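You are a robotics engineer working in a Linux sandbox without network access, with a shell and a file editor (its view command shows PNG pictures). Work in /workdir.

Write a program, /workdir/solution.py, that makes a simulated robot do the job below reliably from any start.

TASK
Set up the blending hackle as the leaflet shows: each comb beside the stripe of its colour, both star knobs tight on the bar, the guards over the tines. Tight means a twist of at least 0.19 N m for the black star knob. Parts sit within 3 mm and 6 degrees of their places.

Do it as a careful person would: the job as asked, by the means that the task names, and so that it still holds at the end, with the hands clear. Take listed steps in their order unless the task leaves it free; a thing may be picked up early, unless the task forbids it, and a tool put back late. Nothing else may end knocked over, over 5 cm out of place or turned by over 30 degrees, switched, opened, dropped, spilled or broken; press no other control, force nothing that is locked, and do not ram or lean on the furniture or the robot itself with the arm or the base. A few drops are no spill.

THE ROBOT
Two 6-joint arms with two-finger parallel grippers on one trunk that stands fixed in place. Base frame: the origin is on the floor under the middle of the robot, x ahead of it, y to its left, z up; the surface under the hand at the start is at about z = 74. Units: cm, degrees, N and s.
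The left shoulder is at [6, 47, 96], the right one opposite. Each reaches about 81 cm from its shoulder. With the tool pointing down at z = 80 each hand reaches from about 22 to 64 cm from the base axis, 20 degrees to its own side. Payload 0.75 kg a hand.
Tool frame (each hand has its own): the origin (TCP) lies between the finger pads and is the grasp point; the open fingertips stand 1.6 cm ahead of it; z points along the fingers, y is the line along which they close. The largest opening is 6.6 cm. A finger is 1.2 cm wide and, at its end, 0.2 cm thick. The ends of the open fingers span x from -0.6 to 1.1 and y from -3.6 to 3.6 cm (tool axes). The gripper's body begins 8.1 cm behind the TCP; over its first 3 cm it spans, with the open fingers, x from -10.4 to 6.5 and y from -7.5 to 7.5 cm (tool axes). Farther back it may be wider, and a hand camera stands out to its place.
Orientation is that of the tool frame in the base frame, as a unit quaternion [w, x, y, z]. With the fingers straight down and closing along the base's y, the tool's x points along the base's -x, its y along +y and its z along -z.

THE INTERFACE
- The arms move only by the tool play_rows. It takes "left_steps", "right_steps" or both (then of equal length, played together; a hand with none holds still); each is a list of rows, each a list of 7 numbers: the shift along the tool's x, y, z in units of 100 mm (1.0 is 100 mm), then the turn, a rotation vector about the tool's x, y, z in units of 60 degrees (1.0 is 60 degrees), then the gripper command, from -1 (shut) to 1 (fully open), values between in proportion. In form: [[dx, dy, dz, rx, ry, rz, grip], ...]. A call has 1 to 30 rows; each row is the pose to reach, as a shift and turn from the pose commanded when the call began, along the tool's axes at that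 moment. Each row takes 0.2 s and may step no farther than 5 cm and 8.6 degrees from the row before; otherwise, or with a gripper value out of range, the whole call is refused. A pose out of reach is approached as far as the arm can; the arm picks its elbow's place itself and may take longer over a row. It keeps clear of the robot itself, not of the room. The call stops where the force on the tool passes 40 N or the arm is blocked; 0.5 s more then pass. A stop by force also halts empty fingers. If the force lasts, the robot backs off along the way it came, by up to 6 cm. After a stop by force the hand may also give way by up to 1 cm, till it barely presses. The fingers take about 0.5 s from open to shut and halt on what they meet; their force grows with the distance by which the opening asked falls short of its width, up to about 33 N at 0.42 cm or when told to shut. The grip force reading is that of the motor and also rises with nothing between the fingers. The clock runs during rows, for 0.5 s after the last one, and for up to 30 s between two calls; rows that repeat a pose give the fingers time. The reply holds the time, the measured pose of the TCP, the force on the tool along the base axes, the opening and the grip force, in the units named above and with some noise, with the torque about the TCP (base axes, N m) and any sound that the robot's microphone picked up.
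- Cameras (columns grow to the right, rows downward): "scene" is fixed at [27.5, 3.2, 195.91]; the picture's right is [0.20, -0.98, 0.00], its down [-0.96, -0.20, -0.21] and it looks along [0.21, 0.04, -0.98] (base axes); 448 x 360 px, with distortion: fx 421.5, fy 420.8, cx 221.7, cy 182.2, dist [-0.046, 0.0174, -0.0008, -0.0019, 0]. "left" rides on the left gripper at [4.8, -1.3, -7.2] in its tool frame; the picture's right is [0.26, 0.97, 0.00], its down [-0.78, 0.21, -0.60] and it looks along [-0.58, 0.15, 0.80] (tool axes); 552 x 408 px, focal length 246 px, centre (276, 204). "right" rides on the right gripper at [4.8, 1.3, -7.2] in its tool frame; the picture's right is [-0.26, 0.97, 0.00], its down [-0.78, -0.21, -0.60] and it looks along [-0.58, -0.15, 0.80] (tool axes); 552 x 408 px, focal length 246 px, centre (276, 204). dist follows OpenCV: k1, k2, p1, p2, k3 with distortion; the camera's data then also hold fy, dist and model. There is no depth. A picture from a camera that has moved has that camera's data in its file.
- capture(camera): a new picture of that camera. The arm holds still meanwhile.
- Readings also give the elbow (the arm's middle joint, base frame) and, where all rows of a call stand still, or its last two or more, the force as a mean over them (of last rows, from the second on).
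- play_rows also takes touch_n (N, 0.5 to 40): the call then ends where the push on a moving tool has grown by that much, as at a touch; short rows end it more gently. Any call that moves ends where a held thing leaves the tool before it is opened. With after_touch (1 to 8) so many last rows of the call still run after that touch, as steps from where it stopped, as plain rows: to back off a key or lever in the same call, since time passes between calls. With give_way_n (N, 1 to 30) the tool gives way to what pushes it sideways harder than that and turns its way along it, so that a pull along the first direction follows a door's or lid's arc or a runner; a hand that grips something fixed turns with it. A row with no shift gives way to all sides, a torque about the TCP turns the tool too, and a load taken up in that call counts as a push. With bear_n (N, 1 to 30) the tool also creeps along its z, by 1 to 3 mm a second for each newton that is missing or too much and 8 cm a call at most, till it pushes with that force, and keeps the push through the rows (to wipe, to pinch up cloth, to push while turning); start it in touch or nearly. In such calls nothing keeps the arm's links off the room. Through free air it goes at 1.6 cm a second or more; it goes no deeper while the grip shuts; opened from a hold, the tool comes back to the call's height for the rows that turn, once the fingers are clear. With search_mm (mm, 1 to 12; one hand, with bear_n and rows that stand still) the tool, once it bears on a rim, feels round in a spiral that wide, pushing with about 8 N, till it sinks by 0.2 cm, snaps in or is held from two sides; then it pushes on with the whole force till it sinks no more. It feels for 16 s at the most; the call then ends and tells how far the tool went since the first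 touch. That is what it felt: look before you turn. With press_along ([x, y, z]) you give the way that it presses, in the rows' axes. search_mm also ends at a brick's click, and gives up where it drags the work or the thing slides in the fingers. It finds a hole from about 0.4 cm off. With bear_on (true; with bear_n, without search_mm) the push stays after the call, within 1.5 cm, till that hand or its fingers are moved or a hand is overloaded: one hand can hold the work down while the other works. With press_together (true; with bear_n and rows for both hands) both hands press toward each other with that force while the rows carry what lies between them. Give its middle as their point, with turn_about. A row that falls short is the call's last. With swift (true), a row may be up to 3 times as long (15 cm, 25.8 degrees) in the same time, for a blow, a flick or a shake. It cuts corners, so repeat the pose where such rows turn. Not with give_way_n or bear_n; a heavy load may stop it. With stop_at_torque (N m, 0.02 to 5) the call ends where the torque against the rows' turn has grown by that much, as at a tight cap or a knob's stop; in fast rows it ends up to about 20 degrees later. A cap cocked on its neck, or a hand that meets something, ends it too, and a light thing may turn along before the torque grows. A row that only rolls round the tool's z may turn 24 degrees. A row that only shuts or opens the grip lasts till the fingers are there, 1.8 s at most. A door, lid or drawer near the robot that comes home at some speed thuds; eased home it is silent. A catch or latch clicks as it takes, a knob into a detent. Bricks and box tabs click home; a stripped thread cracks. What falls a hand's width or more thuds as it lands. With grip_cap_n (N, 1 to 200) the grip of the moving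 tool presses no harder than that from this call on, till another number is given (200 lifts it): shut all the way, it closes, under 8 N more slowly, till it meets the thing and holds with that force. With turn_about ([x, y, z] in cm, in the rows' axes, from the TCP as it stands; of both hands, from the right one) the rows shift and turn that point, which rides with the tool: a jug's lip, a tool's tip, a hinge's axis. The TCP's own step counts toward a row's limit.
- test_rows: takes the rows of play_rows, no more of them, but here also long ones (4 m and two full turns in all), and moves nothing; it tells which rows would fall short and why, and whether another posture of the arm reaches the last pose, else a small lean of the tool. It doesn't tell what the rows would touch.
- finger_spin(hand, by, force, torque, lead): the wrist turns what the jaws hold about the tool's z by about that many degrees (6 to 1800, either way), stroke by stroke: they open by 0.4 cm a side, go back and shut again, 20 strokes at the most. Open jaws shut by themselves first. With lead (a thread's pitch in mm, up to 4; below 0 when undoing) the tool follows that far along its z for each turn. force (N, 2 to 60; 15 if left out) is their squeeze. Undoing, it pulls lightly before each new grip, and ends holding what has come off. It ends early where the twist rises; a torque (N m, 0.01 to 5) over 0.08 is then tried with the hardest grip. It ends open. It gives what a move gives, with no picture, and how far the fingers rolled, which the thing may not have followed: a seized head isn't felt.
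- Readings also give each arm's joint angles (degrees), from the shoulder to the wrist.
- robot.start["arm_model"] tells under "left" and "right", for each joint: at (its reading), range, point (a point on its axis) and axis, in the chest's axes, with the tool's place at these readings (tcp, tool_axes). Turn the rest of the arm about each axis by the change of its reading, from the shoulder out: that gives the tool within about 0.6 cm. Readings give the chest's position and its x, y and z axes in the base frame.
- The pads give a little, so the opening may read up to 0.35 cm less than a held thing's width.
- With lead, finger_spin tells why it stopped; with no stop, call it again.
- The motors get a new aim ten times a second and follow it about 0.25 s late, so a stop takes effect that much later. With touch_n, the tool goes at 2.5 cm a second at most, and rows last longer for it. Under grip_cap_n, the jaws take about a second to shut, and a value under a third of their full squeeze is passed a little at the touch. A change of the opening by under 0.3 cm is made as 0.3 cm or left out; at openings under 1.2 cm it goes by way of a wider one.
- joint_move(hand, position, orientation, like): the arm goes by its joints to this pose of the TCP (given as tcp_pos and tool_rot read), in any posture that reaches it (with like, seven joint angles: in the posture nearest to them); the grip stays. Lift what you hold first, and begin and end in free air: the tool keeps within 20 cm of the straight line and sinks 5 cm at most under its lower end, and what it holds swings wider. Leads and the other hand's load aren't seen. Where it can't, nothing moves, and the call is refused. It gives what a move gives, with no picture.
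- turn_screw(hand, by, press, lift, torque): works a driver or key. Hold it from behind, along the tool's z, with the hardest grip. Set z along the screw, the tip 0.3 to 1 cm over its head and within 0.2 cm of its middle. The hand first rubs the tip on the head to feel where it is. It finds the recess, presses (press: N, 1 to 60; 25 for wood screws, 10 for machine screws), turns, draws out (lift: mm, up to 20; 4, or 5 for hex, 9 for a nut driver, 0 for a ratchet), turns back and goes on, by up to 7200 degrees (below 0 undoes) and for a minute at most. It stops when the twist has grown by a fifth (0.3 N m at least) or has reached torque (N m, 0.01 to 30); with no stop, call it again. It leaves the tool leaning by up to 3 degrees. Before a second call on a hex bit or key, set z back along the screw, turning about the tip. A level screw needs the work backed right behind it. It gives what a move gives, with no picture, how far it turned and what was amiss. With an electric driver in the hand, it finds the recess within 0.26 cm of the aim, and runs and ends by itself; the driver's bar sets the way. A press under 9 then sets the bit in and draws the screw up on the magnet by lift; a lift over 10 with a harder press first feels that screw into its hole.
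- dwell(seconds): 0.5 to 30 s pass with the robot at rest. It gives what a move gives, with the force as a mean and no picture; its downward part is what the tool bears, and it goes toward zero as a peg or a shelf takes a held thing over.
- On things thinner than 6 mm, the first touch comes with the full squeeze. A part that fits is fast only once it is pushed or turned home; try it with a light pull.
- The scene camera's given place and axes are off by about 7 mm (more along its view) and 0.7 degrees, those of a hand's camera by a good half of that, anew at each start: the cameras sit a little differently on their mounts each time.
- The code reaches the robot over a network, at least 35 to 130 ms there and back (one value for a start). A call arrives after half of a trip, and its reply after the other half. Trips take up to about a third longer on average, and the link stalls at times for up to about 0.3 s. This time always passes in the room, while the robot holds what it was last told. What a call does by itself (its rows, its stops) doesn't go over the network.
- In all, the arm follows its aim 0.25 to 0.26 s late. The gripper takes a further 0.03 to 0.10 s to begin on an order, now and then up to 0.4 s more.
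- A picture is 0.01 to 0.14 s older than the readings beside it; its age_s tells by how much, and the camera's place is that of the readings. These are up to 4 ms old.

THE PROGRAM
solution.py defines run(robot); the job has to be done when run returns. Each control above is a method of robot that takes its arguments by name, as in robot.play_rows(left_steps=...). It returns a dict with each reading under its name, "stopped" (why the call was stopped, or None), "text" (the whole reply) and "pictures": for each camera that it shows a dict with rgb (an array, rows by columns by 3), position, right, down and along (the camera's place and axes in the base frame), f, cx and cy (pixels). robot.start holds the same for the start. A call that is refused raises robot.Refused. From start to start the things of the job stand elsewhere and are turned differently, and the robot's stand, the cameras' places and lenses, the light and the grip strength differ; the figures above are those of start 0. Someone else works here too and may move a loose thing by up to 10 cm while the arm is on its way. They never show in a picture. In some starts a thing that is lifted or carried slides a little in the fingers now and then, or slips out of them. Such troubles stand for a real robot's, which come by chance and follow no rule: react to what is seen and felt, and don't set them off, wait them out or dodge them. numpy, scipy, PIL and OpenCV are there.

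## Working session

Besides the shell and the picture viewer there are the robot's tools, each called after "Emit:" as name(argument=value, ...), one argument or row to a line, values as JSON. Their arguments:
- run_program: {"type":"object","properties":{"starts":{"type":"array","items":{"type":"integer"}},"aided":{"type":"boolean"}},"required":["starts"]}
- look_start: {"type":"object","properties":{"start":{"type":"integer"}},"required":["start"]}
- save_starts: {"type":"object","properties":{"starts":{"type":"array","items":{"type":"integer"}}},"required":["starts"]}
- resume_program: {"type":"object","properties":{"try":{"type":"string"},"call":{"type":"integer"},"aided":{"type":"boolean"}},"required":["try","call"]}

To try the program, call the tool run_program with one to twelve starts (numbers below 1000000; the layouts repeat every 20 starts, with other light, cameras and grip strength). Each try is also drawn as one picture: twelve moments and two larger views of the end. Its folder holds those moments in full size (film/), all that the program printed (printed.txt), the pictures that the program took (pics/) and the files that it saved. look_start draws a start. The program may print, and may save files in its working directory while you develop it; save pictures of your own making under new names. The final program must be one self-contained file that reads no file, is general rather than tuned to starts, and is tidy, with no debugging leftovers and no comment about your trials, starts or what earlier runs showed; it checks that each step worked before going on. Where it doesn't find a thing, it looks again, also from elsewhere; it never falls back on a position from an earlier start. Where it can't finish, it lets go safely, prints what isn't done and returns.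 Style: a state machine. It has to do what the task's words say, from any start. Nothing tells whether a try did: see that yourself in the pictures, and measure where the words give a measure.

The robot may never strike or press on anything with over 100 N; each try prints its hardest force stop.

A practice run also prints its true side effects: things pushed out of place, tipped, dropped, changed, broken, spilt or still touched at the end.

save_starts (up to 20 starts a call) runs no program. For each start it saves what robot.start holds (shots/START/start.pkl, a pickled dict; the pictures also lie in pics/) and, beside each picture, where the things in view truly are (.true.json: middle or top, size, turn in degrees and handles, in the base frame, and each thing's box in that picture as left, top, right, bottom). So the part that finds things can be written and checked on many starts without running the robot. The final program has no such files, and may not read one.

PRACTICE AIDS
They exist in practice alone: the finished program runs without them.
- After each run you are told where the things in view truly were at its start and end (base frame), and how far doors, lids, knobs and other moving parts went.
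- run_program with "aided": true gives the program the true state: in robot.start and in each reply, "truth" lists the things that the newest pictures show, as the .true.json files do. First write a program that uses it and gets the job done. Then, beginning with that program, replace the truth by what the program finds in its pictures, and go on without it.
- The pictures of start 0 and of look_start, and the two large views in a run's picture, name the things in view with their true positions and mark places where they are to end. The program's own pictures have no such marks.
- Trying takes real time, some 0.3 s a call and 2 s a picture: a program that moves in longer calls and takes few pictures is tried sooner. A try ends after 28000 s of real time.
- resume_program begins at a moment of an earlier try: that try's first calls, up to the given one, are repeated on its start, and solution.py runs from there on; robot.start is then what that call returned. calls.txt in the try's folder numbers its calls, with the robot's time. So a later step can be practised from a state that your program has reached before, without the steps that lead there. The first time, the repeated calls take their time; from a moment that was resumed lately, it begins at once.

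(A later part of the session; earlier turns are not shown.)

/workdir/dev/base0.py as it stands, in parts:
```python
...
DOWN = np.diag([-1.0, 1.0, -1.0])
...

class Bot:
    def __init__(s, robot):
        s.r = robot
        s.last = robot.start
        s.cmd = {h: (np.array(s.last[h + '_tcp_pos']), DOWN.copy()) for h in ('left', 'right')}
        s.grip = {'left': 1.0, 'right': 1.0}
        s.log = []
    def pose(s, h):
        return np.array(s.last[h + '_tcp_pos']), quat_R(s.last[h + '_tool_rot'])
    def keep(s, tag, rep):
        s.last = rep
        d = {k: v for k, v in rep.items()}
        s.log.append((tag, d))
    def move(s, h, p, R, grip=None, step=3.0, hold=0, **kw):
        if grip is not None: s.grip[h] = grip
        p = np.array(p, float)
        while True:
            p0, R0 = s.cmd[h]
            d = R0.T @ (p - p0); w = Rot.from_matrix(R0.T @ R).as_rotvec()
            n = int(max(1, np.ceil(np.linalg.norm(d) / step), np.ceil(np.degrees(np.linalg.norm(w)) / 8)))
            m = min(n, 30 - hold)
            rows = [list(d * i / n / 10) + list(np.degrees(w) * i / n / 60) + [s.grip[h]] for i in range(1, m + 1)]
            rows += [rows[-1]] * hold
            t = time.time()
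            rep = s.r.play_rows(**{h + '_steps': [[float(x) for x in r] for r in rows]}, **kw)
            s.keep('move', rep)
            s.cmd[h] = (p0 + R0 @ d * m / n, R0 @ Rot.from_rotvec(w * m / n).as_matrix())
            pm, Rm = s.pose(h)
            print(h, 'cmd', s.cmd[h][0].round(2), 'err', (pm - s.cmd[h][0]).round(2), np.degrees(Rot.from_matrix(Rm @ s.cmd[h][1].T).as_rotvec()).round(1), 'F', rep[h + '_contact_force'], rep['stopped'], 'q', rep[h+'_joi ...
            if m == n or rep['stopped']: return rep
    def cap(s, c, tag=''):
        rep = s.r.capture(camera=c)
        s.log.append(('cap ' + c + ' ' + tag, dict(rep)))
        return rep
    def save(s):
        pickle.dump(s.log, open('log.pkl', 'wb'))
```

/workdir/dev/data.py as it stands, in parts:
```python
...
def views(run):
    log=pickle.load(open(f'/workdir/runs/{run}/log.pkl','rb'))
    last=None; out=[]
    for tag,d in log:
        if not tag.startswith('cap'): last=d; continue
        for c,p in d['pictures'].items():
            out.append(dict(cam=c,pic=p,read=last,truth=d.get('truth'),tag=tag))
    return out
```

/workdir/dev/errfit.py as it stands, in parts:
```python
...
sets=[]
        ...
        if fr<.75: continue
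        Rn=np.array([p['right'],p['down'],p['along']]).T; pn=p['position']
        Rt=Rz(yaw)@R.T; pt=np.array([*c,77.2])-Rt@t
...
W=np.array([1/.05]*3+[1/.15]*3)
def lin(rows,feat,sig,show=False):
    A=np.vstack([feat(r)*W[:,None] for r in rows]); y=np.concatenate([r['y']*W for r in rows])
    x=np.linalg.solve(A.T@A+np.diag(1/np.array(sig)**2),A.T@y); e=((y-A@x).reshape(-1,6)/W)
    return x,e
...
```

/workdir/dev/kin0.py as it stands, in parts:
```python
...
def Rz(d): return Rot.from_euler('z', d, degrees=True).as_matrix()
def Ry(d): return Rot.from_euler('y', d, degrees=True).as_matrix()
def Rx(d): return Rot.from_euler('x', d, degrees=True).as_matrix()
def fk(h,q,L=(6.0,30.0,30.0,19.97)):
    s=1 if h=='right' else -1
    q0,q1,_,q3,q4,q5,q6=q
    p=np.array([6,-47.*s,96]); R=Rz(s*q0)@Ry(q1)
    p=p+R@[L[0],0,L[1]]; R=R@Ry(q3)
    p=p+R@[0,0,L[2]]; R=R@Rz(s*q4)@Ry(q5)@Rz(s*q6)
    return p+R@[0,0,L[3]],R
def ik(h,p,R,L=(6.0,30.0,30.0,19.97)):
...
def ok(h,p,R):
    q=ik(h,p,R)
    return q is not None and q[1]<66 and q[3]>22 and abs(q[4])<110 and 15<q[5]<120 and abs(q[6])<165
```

```bash
cd /workdir; cat > tmp/t.py <<'EOF'
import sys; sys.path.insert(0,'dev')
from errfit import *
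def loo(rows,feat,sig):
    E=[]
    for i in range(len(rows)):
        x,_=lin(rows[:i]+rows[i+1:],feat,sig); E.append(rows[i]['y']-feat(rows[i])@x)
    return np.array(E)
for run,h,rows in sets:
    print(run,h,len(rows))
    base=lambda r:np.c_[r['J'],r['Jc'],r['Jb']]
    sb=[3]*6+[1]*6+[.05,.05,1,.01,.01,.5]
    print('  loo',loo(rows,base,sb).std(0))
    def rotat(r,p): return np.array([np.r_[np.cross(a,r['tcp']-p)*np.pi/180,a] for a in r['R'].T]).T
    def geo(r):
        cols=[]
        for j,(o,a) in enumerate(r['o']):
            b=r['o'][j+1][1] if j<5 else r['R'][:,0]
            if j==1: b=r['o'][2][0]-o; b=b/np.linalg.norm(b)
            c=np.cross(a,b)
            for ax in (b,c): cols.append(np.r_[np.cross(ax,r['tcp']-o)*np.pi/180,ax])
            for ax in (a,b,c): cols.append(np.r_[ax*.3,0,0,0])
        return np.array(cols).T
    for name,f,sg in (('gtool',lambda r:np.hstack([r['Jc']*g for g in r['R'][2]]),[1]*18),
        ('geo',geo,[1]*30),
        ('geo+base',lambda r:np.c_[geo(r),r['Jb']],[1]*36),
        ('lin all',lambda r:np.hstack([r['J']*d for d in (r['q']-[55,35,70,0,75,0])/57.3]),[1]*36),
        ('sin2',lambda r:np.c_[r['J']*np.sin(np.radians(2*r['q'])),r['J']*np.cos(np.radians(2*r['q']))],[1]*12),
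        ('sin4',lambda r:np.c_[r['J']*np.sin(np.radians(4*r['q'])),r['J']*np.cos(np.radians(4*r['q']))],[1]*12),
        ('pos',lambda r:np.hstack([np.eye(6)*d for d in (r['tcp']-[40,0,90])/10]),[1]*18),
        ):
        ff=lambda r:np.c_[base(r),f(r)]
        x,e=lin(rows,ff,sb+sg); print('   %-9s'%name,'   rms',e.std(0),loo(rows,ff,sb+sg).std(0))
run,h,rows=sets[2]
x,e=lin(rows,base,sb)
for r,ee in zip(rows,e): print(r['q'].round(0),r['tcp'].round(0),ee,r['R'].T@ee[3:],r['tau'][3:])
EOF
python3 tmp/t.py
```

```text
004_start9 right 29
  loo [0.24 0.26 0.37 0.6  0.58 0.35]
   gtool        rms [0.19 0.18 0.35 0.48 0.54 0.21] [0.23 0.23 0.42 0.55 0.69 0.24]
   geo          rms [0.15 0.13 0.3  0.46 0.53 0.25] [0.2  0.16 0.35 0.52 0.63 0.29]
   geo+base     rms [0.14 0.13 0.14 0.48 0.58 0.28] [0.19 0.17 0.16 0.55 0.69 0.33]
   lin all      rms [0.13 0.14 0.1  0.41 0.51 0.26] [0.2  0.2  0.15 0.51 0.68 0.36]
   sin2         rms [0.21 0.2  0.33 0.51 0.56 0.26] [0.25 0.25 0.37 0.56 0.63 0.32]
   sin4         rms [0.21 0.21 0.33 0.53 0.56 0.28] [0.26 0.26 0.38 0.58 0.62 0.35]
   pos          rms [0.14 0.13 0.12 0.38 0.45 0.17] [0.17 0.17 0.15 0.48 0.57 0.22]
004_start9 left 30
  loo [0.3  0.37 0.36 0.69 0.55 0.32]
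   gtool        rms [0.26 0.3  0.33 0.55 0.51 0.28] [0.32 0.38 0.39 0.65 0.59 0.36]
   geo          rms [0.24 0.22 0.19 0.56 0.41 0.23] [0.31 0.28 0.23 0.62 0.45 0.27]
   geo+base     rms [0.2  0.21 0.15 0.56 0.42 0.25] [0.26 0.27 0.19 0.63 0.47 0.29]
   lin all      rms [0.19 0.22 0.14 0.54 0.39 0.23] [0.27 0.3  0.21 0.71 0.5  0.34]
   sin2         rms [0.24 0.26 0.31 0.61 0.5  0.42] [0.27 0.31 0.36 0.68 0.57 0.49]
   sin4         rms [0.25 0.3  0.33 0.62 0.48 0.39] [0.29 0.36 0.39 0.68 0.53 0.45]
   pos          rms [0.19 0.23 0.18 0.58 0.41 0.19] [0.24 0.29 0.21 0.7  0.49 0.24]
004_start11 right 29
  loo [0.22 0.25 0.24 0.72 0.64 0.37]
   gtool        rms [0.17 0.22 0.22 0.7  0.5  0.26] [0.21 0.27 0.26 0.84 0.58 0.31]
   geo          rms [0.16 0.18 0.15 0.65 0.57 0.25] [0.2  0.23 0.18 0.72 0.63 0.28]
   geo+base     rms [0.15 0.18 0.15 0.6  0.57 0.26] [0.19 0.24 0.19 0.67 0.66 0.29]
   lin all      rms [0.17 0.19 0.14 0.49 0.47 0.31] [0.24 0.32 0.17 0.63 0.66 0.53]
   sin2         rms [0.18 0.2  0.17 0.67 0.6  0.36] [0.21 0.23 0.2  0.76 0.68 0.42]
   sin4         rms [0.19 0.2  0.2  0.65 0.6  0.36] [0.22 0.24 0.24 0.74 0.66 0.43]
   pos          rms [0.16 0.19 0.16 0.47 0.47 0.21] [0.2  0.24 0.19 0.56 0.58 0.26]
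004_start11 left 30
  loo [0.22 0.3  0.3  0.52 0.52 0.33]
   gtool        rms [0.2  0.21 0.27 0.44 0.47 0.29] [0.24 0.26 0.31 0.51 0.54 0.35]
   geo          rms [0.17 0.17 0.17 0.36 0.46 0.22] [0.21 0.23 0.2  0.41 0.52 0.23]
   geo+base     rms [0.14 0.14 0.15 0.35 0.48 0.22] [0.18 0.19 0.19 0.39 0.55 0.24]
   lin all      rms [0.13 0.13 0.15 0.36 0.45 0.22] [0.18 0.2  0.23 0.46 0.58 0.31]
   sin2         rms [0.15 0.17 0.24 0.48 0.52 0.37] [0.17 0.21 0.29 0.54 0.58 0.43]
   sin4         rms [0.15 0.21 0.27 0.48 0.5  0.42] [0.18 0.26 0.31 0.53 0.55 0.48]
   pos          rms [0.14 0.12 0.14 0.34 0.42 0.2 ] [0.17 0.16 0.18 0.41 0.51 0.25]
[ 57.  -0. 107. -20.  57. -73.] [ 33. -16.  99.] [ 0.01 -0.16 -0.01  0.55  0.22  0.33] [ 0.32 -0.6  -0.06] [ 0.06  0.21 -0.05]
[49. 36. 55.  9. 87. 20.] [39. -5. 96.] [ 0.08 -0.1   0.1   0.67  0.16 -0.08] [-0.67 -0.19  0.04] [-0.05  0.15  0.02]
[ 50.  53.  45.   2.  80. 113.] [42. -2. 85.] [-0.06  0.17 -0.38 -0.92  0.34 -0.27] [ 0.7  -0.68  0.3 ] [ 0.1  -0.03  0.  ]
[ 54.  24.  84. -12.  58. 126.] [39. -8. 93.] [ 0.13 -0.14  0.21  0.46  0.48  0.09] [0.27 0.61 0.09] [0.23 0.08 0.04]
[ 54.  34.  65.  -7.  77. 145.] [39. -6. 93.] [ 0.16  0.23  0.19 -0.93  0.79 -0.16] [ 0.79 -0.94  0.02] [ 0.16 -0.07  0.02]
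[ 56.  49.  54. -17.  81. 156.] [42. -5. 85.] [-0.15  0.21 -0.19 -1.61  0.05  0.21] [-0.22 -1.51 -0.53] [ 0.25 -0.18  0.03]
[54. 15. 97.  4. 60.  8.] [ 31. -11.  93.] [ 0.05 -0.11  0.09  0.34  0.53  0.48] [-0.67  0.18 -0.39] [-0.02  0.23  0.01]
[ 69.   8. 103. -24.  75. -11.] [ 26. -16.  96.] [-0.15  0.11 -0.38  0.48 -0.48 -0.12] [ 0.41 -0.41  0.38] [ 0.22  0.04 -0.05]
[58. 35. 63.  4. 72. 96.] [34.  1. 93.] [ 0.07  0.34  0.23 -0.11  0.84 -0.17] [0.59 0.55 0.31] [0.09 0.1  0.02]
[ 61.  37.  56. -25.  91. -55.] [38. -6. 97.] [-0.19  0.15  0.11  0.3  -0.33 -0.26] [ 0.29 -0.05  0.42] [ 0.19  0.03 -0.03]
[52. 41. 65. -3. 73. 47.] [39. -5. 87.] [ 0.15 -0.05 -0.1   0.52  0.54  0.23] [-0.59  0.48 -0.2 ] [ 0.13  0.11 -0.  ]
[ 56.  35.  54.   0.  90. 102.] [35. -3. 97.] [ 0.49  0.29  0.37 -0.61  1.39 -0.28] [1.42 0.54 0.28] [ 0.14 -0.02  0.  ]
[ 60.  30.  68. -16.  71. 148.] [37. -3. 96.] [ 0.23  0.31  0.3  -0.52  0.72 -0.1 ] [ 0.77 -0.45 -0.05] [0.26 0.01 0.05]
[ 36.  24.  73.   3.  86. -46.] [ 43. -19.  98.] [ 0.02 -0.04  0.16 -0.51 -0.1  -0.25] [0.18 0.47 0.29] [-0.14  0.06  0.01]
[51. 12. 89. -0. 79. 42.] [ 32. -14.  98.] [ 0.24 -0.52  0.18  0.75  0.33  0.36] [-0.8   0.2  -0.36] [0.1  0.11 0.  ]
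[ 51.   8. 125. -10.  25. -32.] [ 32. -17.  86.] [ 0.06  0.25 -0.19 -0.25  0.39  0.55] [-0.53  0.08 -0.48] [-0.03  0.36 -0.04]
[ 65.  14. 114.  -9.  26.  84.] [27. -6. 88.] [-0.17 -0.13 -0.32  1.21 -0.37  0.56] [-1.34  0.07 -0.33] [0.15 0.32 0.06]
[50. 42. 55.  4. 80. -0.] [40. -4. 91.] [ 0.21  0.29  0.08 -0.14  0.84  0.02] [-0.55  0.65  0.05] [-0.05  0.18  0.01]
[ 41.  31.  78.   2.  74. -20.] [ 42. -15.  89.] [-0.03 -0.01 -0.21 -0.32 -0.56 -0.2 ] [ 0.63 -0.02  0.22] [-0.07  0.1   0.01]
[58. 26. 98.  0. 44. 42.] [31. -7. 84.] [-0.2  -0.01 -0.01  0.07  0.64  0.61] [-0.34  0.67 -0.48] [0.08 0.25 0.02]
[ 26.  43.  41.  30. 102. -24.] [ 48. -15. 100.] [-0.13  0.07  0.26 -0.48 -0.53 -0.49] [ 0.77 -0.13  0.38] [-0.4   0.05  0.07]
[ 49.  39.  64.   7.  80. -16.] [38. -7. 89.] [ 0.19  0.01 -0.09  0.53  1.07  0.3 ] [-1.18  0.05 -0.33] [-0.11  0.09  0.02]
[ 37.  19.  78.   6.  83. -50.] [ 40. -18.  99.] [ 0.1  -0.07  0.04 -0.12  0.09 -0.02] [-0.08  0.12  0.03] [-0.18  0.09  0.01]
[ 26.  42.  54.  27. 101.   7.] [ 46. -17.  93.] [-0.26 -0.15 -0.07 -0.47 -0.8  -0.62] [ 0.51 -0.84  0.53] [-0.3  -0.08  0.06]
[ 36.  39.  50.  14. 109.   2.] [ 42. -16.  98.] [-0.42  0.03 -0.05 -0.56 -1.03 -0.64] [ 0.83 -0.66  0.81] [-0.16 -0.08  0.03]
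[44. 26. 79. 21. 82. 57.] [ 34. -10.  94.] [-0.24 -0.65 -0.41  1.44 -0.5  -0.04] [-1.43 -0.04 -0.5 ] [-0.12 -0.02  0.01]
[53. 18. 88.  3. 67. 89.] [ 33. -10.  95.] [ 0.21 -0.29  0.37  0.41  0.92  0.31] [ 0.24  1.01 -0.17] [0.11 0.1  0.02]
[ 50.  14. 108. -27.  42. -60.] [ 39. -17.  90.] [-0.14  0.25 -0.01 -0.39 -0.29 -0.1 ] [-0.01  0.48 -0.1 ] [ 0.07  0.21 -0.05]
[ 37.  21. 104.  41.  47. -30.] [ 36. -12.  88.] [-0.05  0.02 -0.28  0.01  0.29  0.38] [-0.28  0.36 -0.17] [-0.27  0.1   0.07]
```

```bash
cd /workdir; cat > tmp/t.py <<'EOF'
import sys; sys.path.insert(0,'dev')
from errfit import *
import errfit
errfit.W[:]=[1/.15]*3+[1/.3]*3
def loo(rows,feat,sig):
    E=[]
    for i in range(len(rows)):
        x,_=lin(rows[:i]+rows[i+1:],feat,sig); E.append(rows[i]['y']-feat(rows[i])@x)
    return np.array(E)
for run,h,rows in sets:
    print(run,h,len(rows))
    for i,r in enumerate(rows): r['dq']=r['q']-(rows[i-1]['q'] if i else r['q']); r['Jr']=r['J']*[[0],[0],[0],[1],[1],[1]]; r['Jt']=r['J']*[[1],[1],[1],[0],[0],[0]]
    base=lambda r:np.c_[r['Jr'],r['Jt'],r['Jc'],r['Jb']]
    sb=[3]*12+[.5]*6+[.05,.05,1,.01,.01,.5]
    x,e=lin(rows,base,sb);print('  loo',loo(rows,base,sb).std(0),x)
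    two=lambda r,v:np.c_[r['Jr']*v,r['Jt']*v]
    for name,f,sg in (('tau',lambda r:two(r,r['tau']),[1,1,1,5,5,5]*2),
        ('play',lambda r:two(r,np.tanh(r['tau']/.05)),[1]*12),
        ('dir',lambda r:two(r,np.sign(r['dq'])),[1]*12),
        ('lin',lambda r:two(r,(r['q']-[55,35,70,0,75,0])/57.3),[2]*12),
        ('sin2',lambda r:np.c_[two(r,np.sin(np.radians(2*r['q']))),two(r,np.cos(np.radians(2*r['q'])))],[1]*24),
        ):
        ff=lambda r:np.c_[base(r),f(r)]
        x,e=lin(rows,ff,sb+sg); print('   %-5s'%name,loo(rows,ff,sb+sg).std(0),x[24:36])
EOF
python3 tmp/t.py
```

```text
004_start9 right 29
  loo [0.22 0.2  0.37 0.53 0.61 0.42] [ 0.69 -0.56 -0.56 -1.04  0.86 -0.78  1.02 -1.34 -0.3  -3.49  0.48  0.36  0.09  0.37 -0.28 -0.02 -0.81 -0.04 -0.04 -0.06 -1.77  0.    0.    0.5 ]
   tau   [0.23 0.19 0.35 0.55 0.66 0.41] [ 0.    0.13 -0.03  0.22  1.17 -1.91  0.    0.17 -0.96  1.13 -0.85 -0.01]
   play  [0.23 0.2  0.37 0.53 0.67 0.44] [ 0.   -0.05 -0.05  0.1  -0.22 -0.16  0.   -0.13 -0.03  0.01 -0.05 -0.02]
   dir   [0.24 0.2  0.39 0.54 0.66 0.43] [-0.03  0.07 -0.11 -0.   -0.21 -0.05  0.    0.11  0.1  -0.02  0.06  0.02]
   lin   [0.23 0.17 0.36 0.52 0.67 0.35] [ 2.05  0.91  0.07 -0.08 -0.71  0.09  0.79  1.59  0.92 -0.92  0.93  0.23]
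   sin2  [0.23 0.2  0.36 0.51 0.68 0.34] [-0.63  0.44  0.86  0.09  0.8   0.   -0.03  0.93 -0.89 -0.84 -0.2  -0.06]
004_start9 left 30
  loo [0.29 0.31 0.25 0.64 0.52 0.37] [-0.68  0.25  0.25  1.68 -0.87 -1.38 -1.81  0.02  1.24  5.61 -3.03 -0.13  0.32  0.26  0.42 -0.37 -0.42 -0.08 -0.04  0.03  0.61 -0.    0.    0.43]
   tau   [0.29 0.31 0.23 0.65 0.51 0.38] [ 0.    0.21  0.01  0.6   1.98 -1.82  0.    0.13 -1.03 -0.26  0.32  0.03]
   play  [0.27 0.34 0.24 0.67 0.51 0.38] [ 0.    0.03  0.03  0.12  0.2  -0.08  0.    0.01  0.12 -0.15 -0.42  0.01]
   dir   [0.3  0.33 0.23 0.69 0.53 0.38] [ 0.09 -0.15 -0.03  0.02  0.07  0.04 -0.12  0.11  0.2  -0.17  0.05 -0.07]
   lin   [0.27 0.28 0.24 0.63 0.53 0.4 ] [ 0.32 -0.34 -0.72  0.59 -0.31 -0.05 -1.29  1.52  1.31 -1.62  1.08 -0.18]
   sin2  [0.28 0.29 0.21 0.65 0.51 0.43] [-0.53  0.48  0.03  0.39  0.17 -0.01  1.18  0.99 -0.67 -0.9  -0.33 -0.01]
004_start11 right 29
  loo [0.21 0.24 0.25 0.73 0.64 0.39] [ 0.97 -0.26 -0.26 -3.09  1.28  2.32  0.95 -1.58  0.62 -3.89 -0.16 -0.48  0.64  0.59 -0.38  0.54 -0.74  0.02  0.03  0.03 -1.08 -0.    0.    0.27]
   tau   [0.22 0.25 0.23 0.66 0.75 0.39] [ 0.    0.24 -0.62  1.49 -0.2   0.41  0.    0.04 -0.94  1.05  1.93 -0.03]
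   play  [0.22 0.25 0.26 0.69 0.73 0.42] [ 0.   -0.02 -0.02  0.2  -0.19 -0.    0.   -0.16  0.06 -0.05  0.02 -0.02]
   dir   [0.23 0.24 0.25 0.75 0.73 0.4 ] [-0.03 -0.11 -0.3   0.1  -0.18 -0.14 -0.07  0.13  0.11 -0.22 -0.02 -0.04]
   lin   [0.2  0.23 0.19 0.72 0.67 0.36] [ 1.47  0.4  -1.13 -0.3  -1.17  0.06 -0.17  1.39  1.6  -2.14  0.65 -0.33]
   sin2  [0.19 0.22 0.19 0.73 0.55 0.38] [ 0.31  0.17  0.43  0.02  1.62 -0.15 -0.38 -0.43 -0.66 -1.09 -0.85 -0.  ]
004_start11 left 30
  loo [0.23 0.26 0.22 0.45 0.55 0.31] [ 0.2   0.13  0.13  0.16  0.43 -1.6  -0.85  0.67  0.42  2.86 -1.26 -0.13  0.69  0.17 -0.96 -0.12 -0.23 -0.09 -0.04  0.06  0.57 -0.    0.   -0.03]
   tau   [0.2  0.23 0.2  0.39 0.56 0.33] [ 0.    0.1   0.99 -0.57  1.04 -0.11  0.    0.15 -1.3   3.84  0.41 -0.05]
   play  [0.21 0.26 0.22 0.43 0.54 0.34] [ 0.    0.01  0.01 -0.14  0.43  0.04  0.    0.05  0.06  0.39 -0.46 -0.02]
   dir   [0.23 0.28 0.23 0.48 0.56 0.34] [-0.02 -0.13 -0.14 -0.05 -0.01 -0.05 -0.07  0.04  0.04 -0.03  0.08  0.02]
   lin   [0.18 0.18 0.21 0.46 0.57 0.34] [ 0.33  0.3   0.24 -0.16  0.2  -0.05 -1.69  1.83  1.25  1.12  0.01 -0.11]
   sin2  [0.19 0.2  0.21 0.49 0.58 0.32] [-0.77 -0.61  0.13 -0.05  0.13 -0.11  0.68  0.99 -0.65  0.53 -0.07  0.02]
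```

```bash
cd /workdir; cat > dev/ex3.py <<'EOF'
def run(robot):
    import builtins
    b = Bot(robot)
    out = []
    h = 'right'
    pr = builtins.print
    def go(p, R, hold=0, tag=''):
        b.move(h, p, R, hold=hold)
        out.append((tag, b.cmd[h], b.pose(h), b.last[h + '_joint angles'], b.last[h + '_contact_force'], b.last[h + '_torque'], b.last['clock']))
    try:
        b.move('left', [36, 42, 102], DOWN)
        R = Rz(40) @ DOWN
        p0 = np.array([40., -10, 88])
        go(p0, R, tag='start')
        for i in range(3): go(p0, R, hold=2, tag='hold')
        u = np.array([34, 37, 0]) / np.hypot(34, 37); v = np.array([-u[1], u[0], 0])
        for name, ax in (('rad', u), ('tan', v), ('z', np.array([0, 0, 1.]))):
            for s in list(np.arange(0.15, 1.21, .15)) + list(np.arange(1.05, -1.21, -.15)) + list(np.arange(-1.05, .01, .15)):
                go(p0 + ax * s, R, tag=name)
        for name, f in (('yaw', lambda a: Rz(a) @ R), ('pitch', lambda a: R @ Ry(a)), ('roll', lambda a: R @ Rx(a))):
            for s in list(np.arange(.5, 2.1, .5)) + list(np.arange(1.5, -2.1, -.5)) + list(np.arange(-1.5, .01, .5)):
                go(p0, f(s), tag=name)
    finally:
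        pickle.dump(out, open('out.pkl', 'wb'))
EOF
sed -i "s/^            print(h, 'cmd'/            LOG(h, 'cmd'/; s/^class Bot:/_f = open('log.txt', 'w')\ndef LOG(*a): print(*a, file=_f, flush=True)\nclass Bot:/" dev/base0.py
cat dev/kin0.py dev/base0.py dev/ex3.py > solution.py
```

```text
(no output)
```

Emit:
run_program(
  starts=[9],
)

```text
start 9: the program ran to its end; ended at 128 s after 149 calls; force stops 0; side effects: none; picture: runs/005_start9/film.png
truly, at the start (base frame, cm): hackle block middle [42.4, 4.4, 76.8], turned -8.0 degrees; fine blue comb middle [57.4, 44.5, 79.2], turned 150.0 degrees; fine blue comb middle [47.4, 32.8, 79.2], turned -142.0 degrees; fine blue comb middle [29.3, 29.2, 79.2], turned 79.0 degrees; fine blue comb middle [50.3, 25.8, 79.2], turned -39.0 degrees; coarse red comb middle [53.2, 34.0, 79.2], turned 57.0 degrees; coarse red comb middle [46.4, 45.1, 79.2], turned 14.0 degrees; coarse red comb middle [35.2, 25.4, 79.2], turned -9.0 degrees; coarse red comb middle [32.4, 41.4, 79.2], turned -87.0 degrees; clamp bar middle [40.0, -25.2, 75.9], turned 0.0 degrees; tine guard middle [46.5, -32.8, 76.6], turned -2.0 degrees; tine guard middle [46.3, -38.3, 76.6], turned -2.0 degrees; black star knob middle [33.4, -44.2, 75.5], turned -69.0 degrees; black star knob middle [41.6, -42.9, 75.5], turned -32.0 degrees; hackle comb tray middle [43.9, 34.8, 74.6], turned -87.0 degrees; hackle bar tray middle [46.5, -35.3, 74.6], turned -92.0 degrees
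truly, at the end (base frame, cm): hackle block middle [42.4, 4.4, 76.8], turned -8.0 degrees; fine blue comb middle [57.4, 44.5, 79.2], turned 150.0 degrees; fine blue comb middle [47.4, 32.8, 79.2], turned -142.0 degrees; fine blue comb middle [29.3, 29.2, 79.2], turned 79.0 degrees; fine blue comb middle [50.3, 25.8, 79.2], turned -39.0 degrees; coarse red comb middle [53.2, 34.0, 79.2], turned 57.0 degrees; coarse red comb middle [46.4, 45.1, 79.2], turned 14.0 degrees; coarse red comb middle [35.2, 25.4, 79.2], turned -9.0 degrees; coarse red comb middle [32.4, 41.4, 79.2], turned -87.0 degrees; clamp bar middle [40.0, -25.2, 75.9], turned 0.0 degrees; tine guard middle [46.5, -32.8, 76.6], turned -2.0 degrees; tine guard middle [46.3, -38.3, 76.6], turned -2.0 degrees; black star knob middle [33.4, -44.2, 75.5], turned -69.0 degrees; black star knob middle [41.6, -42.9, 75.5], turned -32.0 degrees; hackle bar tray middle [46.5, -35.3, 74.6], turned -92.0 degrees; hackle comb tray middle [43.9, 34.8, 74.6], turned -87.0 degrees
```

```bash
cd /workdir; python3 -c "import matplotlib; print(matplotlib.__version__)"; cat > tmp/t.py <<'EOF'
import sys; sys.path.insert(0,'dev')
from kin0 import *
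import pickle,cv2
np.set_printoptions(linewidth=200,suppress=True,precision=2)
out=pickle.load(open('runs/005_start9/out.pkl','rb'))
QC=np.array([ik('right',*o[1])[[0,1,3,4,5,6]] for o in out]); QM=np.array([ik('right',*o[2])[[0,1,3,4,5,6]] for o in out]); QR=np.array([np.array(o[3])[[0,1,3,4,5,6]] for o in out])
img=np.full((1320,1500,3),255,'u1')
for j in range(6):
    m=QC[0,j]; sc=100/max(abs(QC[:,j]-m).max(),abs(QR[:,j]-m).max())
    for Q,c in((QC,(0,0,255)),(QR,(255,0,0))):
        pts=np.c_[np.arange(len(Q))*10+10,110+220*j-(Q[:,j]-m)*sc].astype(int)
        cv2.polylines(img,[pts],False,c,1)
        for p in pts: cv2.circle(img,tuple(map(int,p)),2,c,-1)
    cv2.putText(img,'j%d full scale %.2f'%(j,100/sc),(5,220*j+20),0,.6,(0,0,0)); cv2.line(img,(0,220*j),(1500,220*j),(0,0,0))
cv2.imwrite('tmp/a.png',img)
for o,qc,qr in list(zip(out,QC,QR))[:8]: print(o[0],o[2][0]-o[1][0],qr-qc,o[4],o[5],o[6])
EOF
python3 tmp/t.py
```

```text
start [-0.41 -0.23  0.1 ] [ 0.08 -0.02 -0.15  0.2   1.46 -0.42] [-7.5, -7.1, 0.4] [-0.23, 0.11, -0.05] 3.8
hold [-0.32 -0.16  0.13] [ 0.08 -0.02 -0.25  0.1   1.16 -0.42] [-4.9, -5.3, 1.3] [-0.13, 0.17, -0.02] 5.0
hold [-0.31 -0.15  0.13] [ 0.08 -0.02 -0.25  0.1   1.16 -0.42] [-5.2, -5.0, 0.5] [-0.12, 0.18, 0.01] 6.2
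hold [-0.29 -0.14  0.13] [ 0.08  0.08 -0.25  0.1   1.16 -0.42] [-4.7, -5.0, 0.7] [-0.13, 0.15, -0.03] 7.5
rad [-0.31 -0.14  0.06] [ 0.08 -0.02 -0.02  0.1   0.93 -0.42] [-8.8, -8.9, -0.8] [0.15, -0.06, -0.05] 8.3
rad [-0.27 -0.08  0.14] [ 0.08 -0.02 -0.18  0.1   1.   -0.42] [-7.8, -8.8, -0.3] [0.17, -0.12, 0.02] 9.1
rad [-0.29 -0.13  0.05] [ 0.08 -0.02 -0.05  0.1   0.87 -0.42] [-8.5, -9.0, -1.1] [0.18, -0.13, 0.0] 10.0
rad [-0.26 -0.08  0.02] [ 0.08  0.17 -0.3   0.1   0.93 -0.42] [-8.2, -8.4, -1.3] [0.21, -0.14, 0.02] 10.8Traceback (most recent call last):
  File "<string>", line 1, in <module>
    import matplotlib; print(matplotlib.__version__)
    ^^^^^^^^^^^^^^^^^
ModuleNotFoundError: No module named 'matplotlib'
```

View /workdir/tmp/a.png

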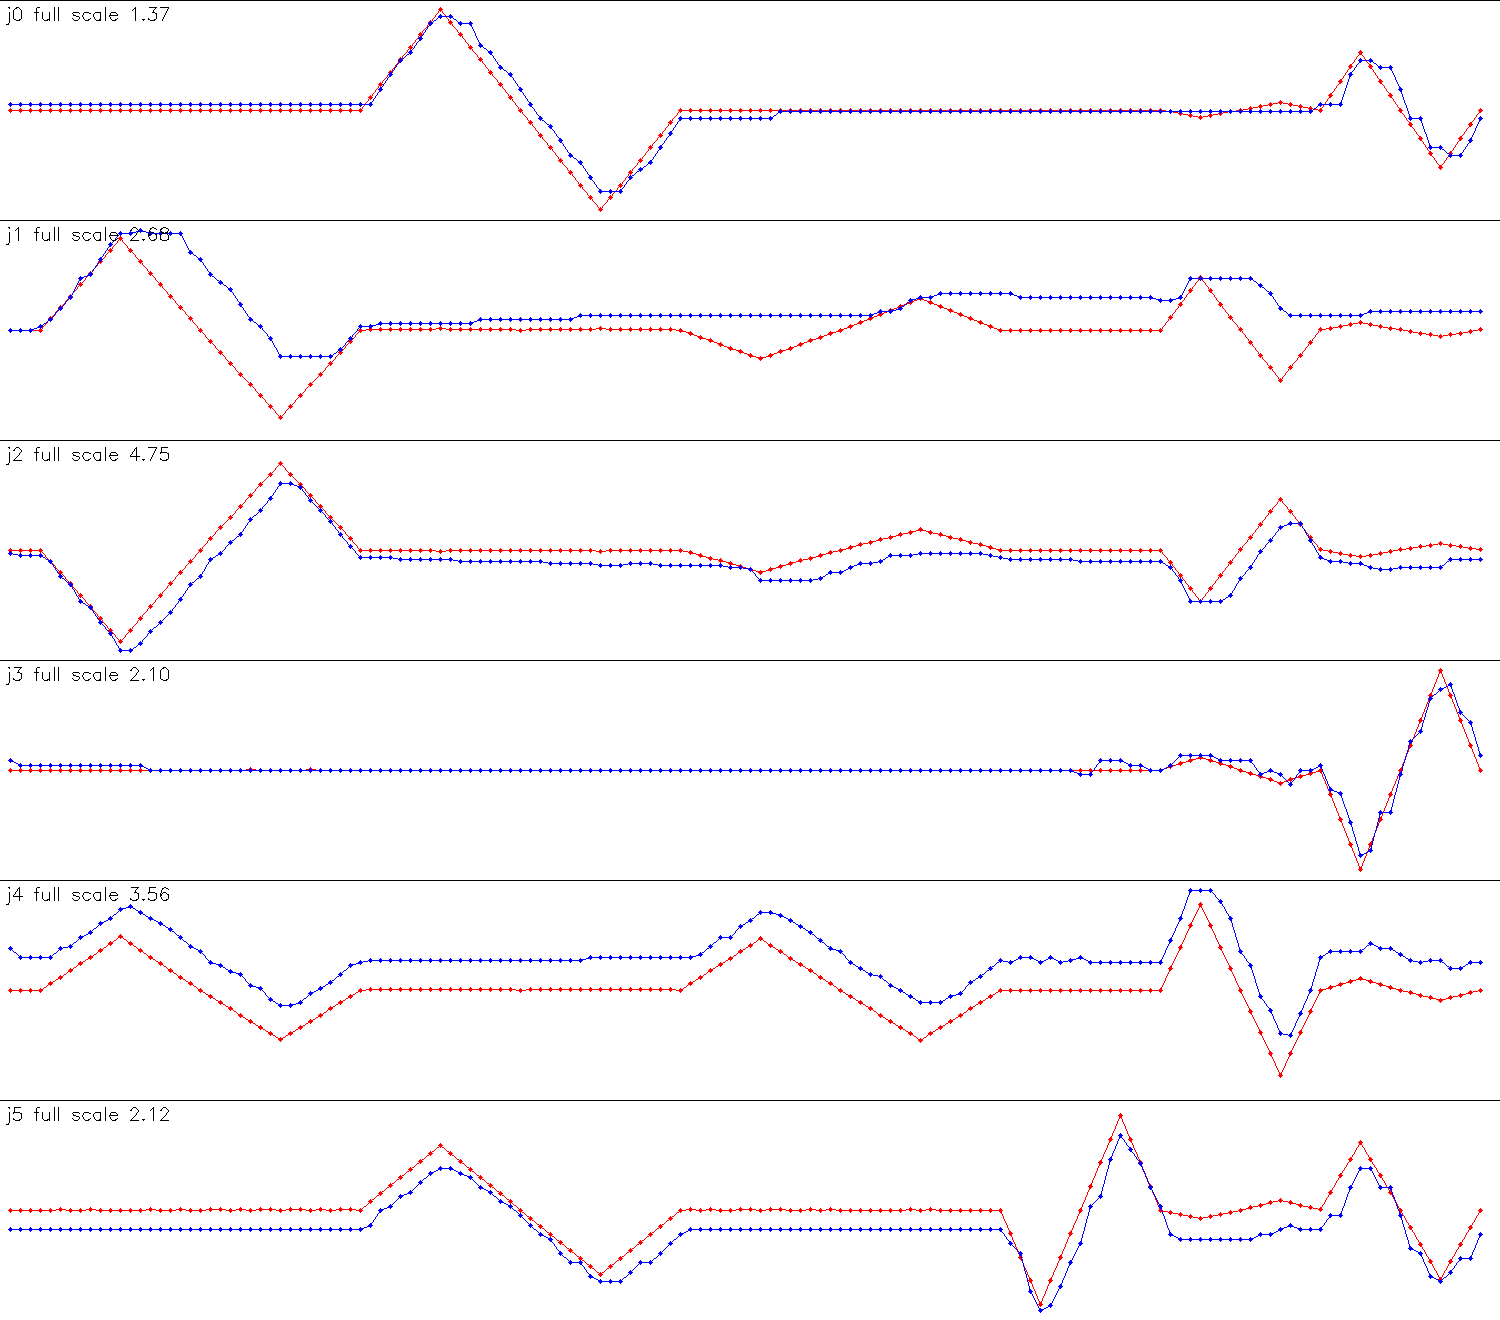

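```bash
cd /workdir; cat > tmp/t.py <<'EOF'
import sys; sys.path.insert(0,'dev')
from kin0 import *
import pickle,cv2,json
np.set_printoptions(linewidth=200,suppress=True,precision=2)
out=pickle.load(open('runs/005_start9/out.pkl','rb'))
u = np.array([34, 37, 0]) / np.hypot(34, 37); v = np.array([-u[1], u[0], 0])
print(np.array([(o[2][0]-o[1][0])@v for o in out if o[0]=='tan']))
print(np.array([(o[2][0]-o[1][0])@u for o in out if o[0]=='rad']))
W=np.zeros((5*330,4*450,3),'u1')
for s in range(20):
    p=pickle.load(open(f'shots/{s}/start.pkl','rb'))['pictures']['scene']
    R=np.array([p['right'],p['down'],p['along']]); sc=3.75
    ys,xs=np.meshgrid(60-np.arange(450)/sc,98-np.arange(330)/sc)
    P=np.stack([xs,ys,0*xs+74],-1).reshape(-1,3); C=(P-p['position'])@R.T
    uv,_=cv2.projectPoints(C,np.zeros(3),np.zeros(3),np.array([[p['f'],0,p['cx']],[0,p.get('fy',p['f']),p['cy']],[0,0,1]]),np.array(p.get('dist',np.zeros(5)),float))
    uv=uv.reshape(330,450,2).astype('f'); im=cv2.remap(p['rgb'],uv[...,0],uv[...,1],cv2.INTER_CUBIC)
    px=lambda x,y:(int((60-y)*sc),int((98-x)*sc))
    for sy in(47,-47): cv2.circle(im,px(6,sy),int(59*sc),(255,255,0),1)
    for x in range(20,90,10): cv2.putText(im,str(x),px(x,0),0,.3,(255,0,255)); cv2.line(im,px(x,2),px(x,0),(255,0,255))
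    cv2.putText(im,str(s)+' '+str(p.get('model')),(5,20),0,.6,(255,0,0),2)
    W[s//4*330:s//4*330+330,s%4*450:s%4*450+450]=im
cv2.imwrite('tmp/a.png',W[...,::-1])
EOF
python3 tmp/t.py
```

```text
[-0.07 -0.04 -0.08  0.   -0.08 -0.06 -0.04 -0.06  0.11  0.19  0.24  0.22  0.21  0.21  0.31  0.29  0.21  0.21  0.29  0.2   0.18  0.26  0.21  0.23  0.07 -0.08 -0.08 -0.1  -0.18 -0.15 -0.14 -0.09]
[-0.31 -0.24 -0.3  -0.23 -0.33 -0.28 -0.27 -0.2  -0.04 -0.02 -0.07 -0.03 -0.08 -0.13 -0.17 -0.13 -0.21 -0.16 -0.13 -0.12 -0.15 -0.09 -0.13 -0.21 -0.38 -0.45 -0.35 -0.29 -0.32 -0.27 -0.23 -0.25]
```

View /workdir/tmp/a.png

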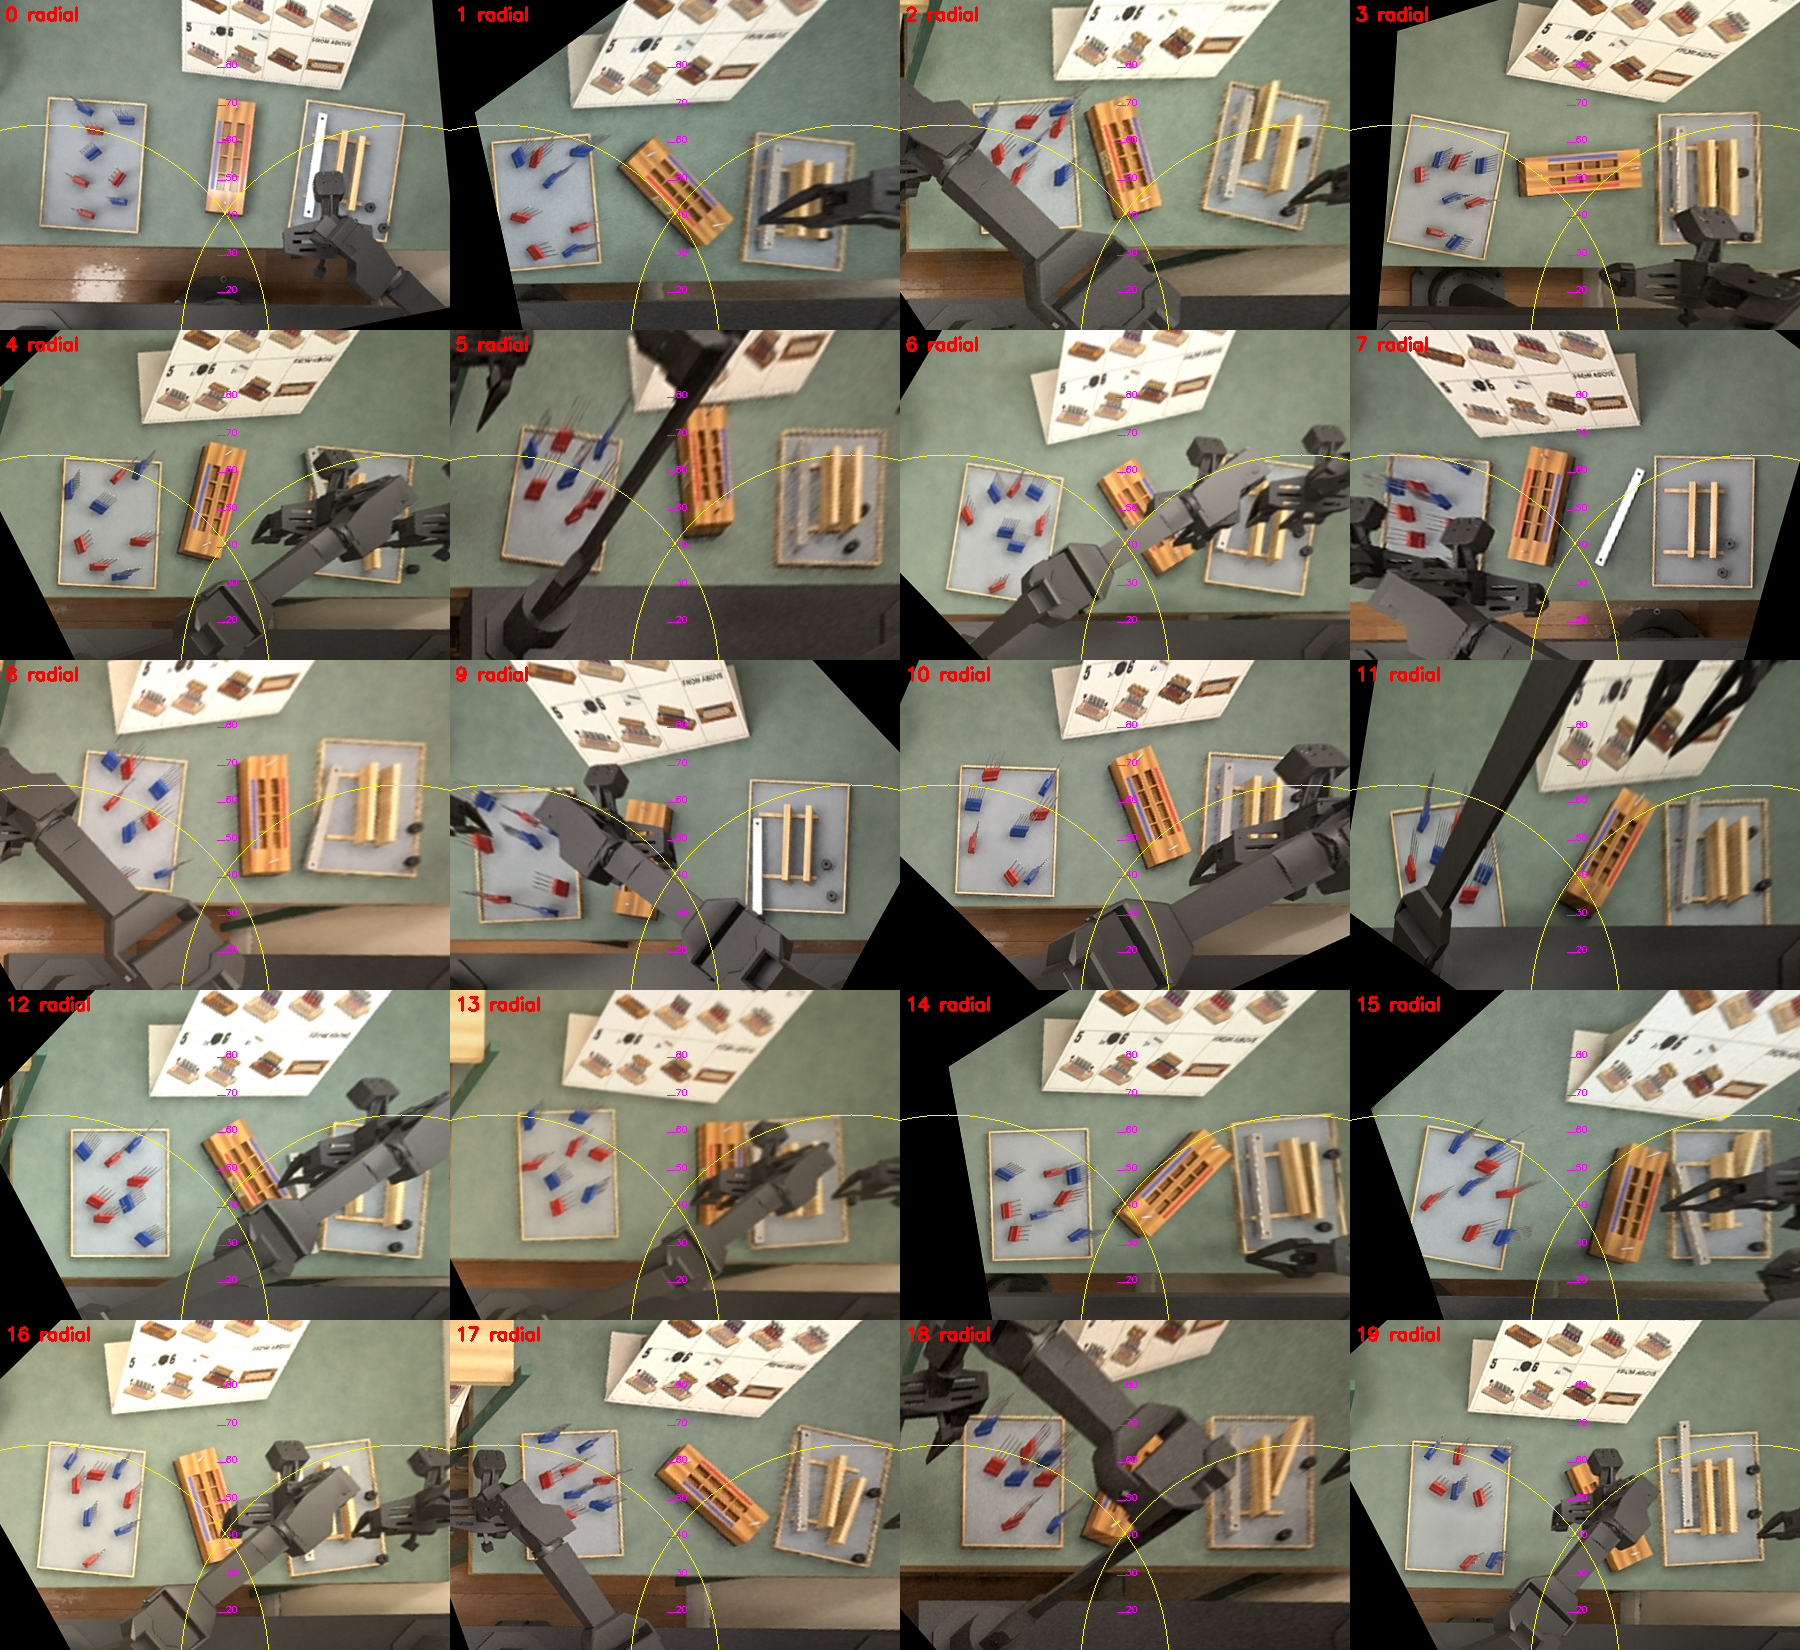

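```bash
cd /workdir; cat > dev/ex4.py <<'EOF'
def run(robot):
    b = Bot(robot)
    out = []
    rng = np.random.default_rng(2)
    def quat(R):
        x, y, z, w = Rot.from_matrix(R).as_quat(); return [float(v) for v in (w, x, y, z)]
    def jm(h, p, R):
        rep = robot.joint_move(hand=h, position=[float(v) for v in p], orientation=quat(R))
        b.keep('move', rep); b.cmd[h] = (np.array(p, float), R)
        LOG('JM', h, np.array(rep[h + '_joint angles']) - ik(h, p, R), rep['clock'], rep['text'].split('\n')[0])
    try:
        for h, s in (('right', -1), ('left', 1)):
            jm(h, [38, s * 35, 100], DOWN)
        for h, s in (('right', -1), ('left', 1)):
            n = 0
            while n < 14:
                az = rng.uniform(0, 55); r = rng.uniform(28, 66)
                yaw = -s * az + rng.uniform(-100, 100); tilt = rng.uniform(0, 35)
                R = Rz(yaw) @ Ry(-tilt) @ DOWN
                p = np.array([6 + r * np.cos(np.radians(az)), s * (47 - r * np.sin(np.radians(az))), rng.uniform(90, 94)])
                if not ok(h, p, R) or p[0] > 58: continue
                p0, R0 = b.cmd[h]; rv = Rot.from_matrix(R0.T @ R).as_rotvec()
                if not all(ok(h, p0 + (p - p0) * t, R0 @ Rot.from_rotvec(rv * t).as_matrix()) for t in np.linspace(0.05, 1, 20)): continue
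                q = ik(h, p, R); d = np.array([1.5, 3, 0, -2.5, 2, 2, 2])
                for sg in (1, -1):
                    b.move(h, *fk(h, q - sg * d)); b.move(h, p, R, hold=1)
                    out.append((h, q, sg * np.sign(d), np.array(b.last[h + '_joint angles']), b.last[h + '_contact_force'], b.last[h + '_torque']))
                n += 1
            jm(h, [38, s * 35, 100], DOWN)
        # gripper seen by the other hand
        b.move('left', [30, 6, 103], Rz(0) @ DOWN, grip=-1)
        b.move('right', [30, -12, 98], Rz(90) @ Ry(-35) @ DOWN); b.cap('right'); b.cap('left')
        b.move('left', [30, 6, 103], Rz(-90) @ DOWN); b.cap('right'); b.cap('left')
        b.move('left', [30, 6, 103], Rz(-150) @ DOWN); b.cap('right')
        b.move('left', [30, 6, 103], Rz(-90) @ DOWN, grip=1); b.cap('right'); b.cap('left')
        for g in (0.5, 0, -0.5, -0.75, -0.9, -1):
            b.move('left', [30, 6, 103], Rz(-90) @ DOWN, grip=g, hold=3); b.cap('left'); LOG('grip', g, b.last['left_grip_width'], b.last['left_grip_force'])
    finally:
        pickle.dump(out, open('out.pkl', 'wb')); b.save()
EOF
cat dev/kin0.py dev/base0.py dev/ex4.py > solution.py
```

```text
(no output)
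```

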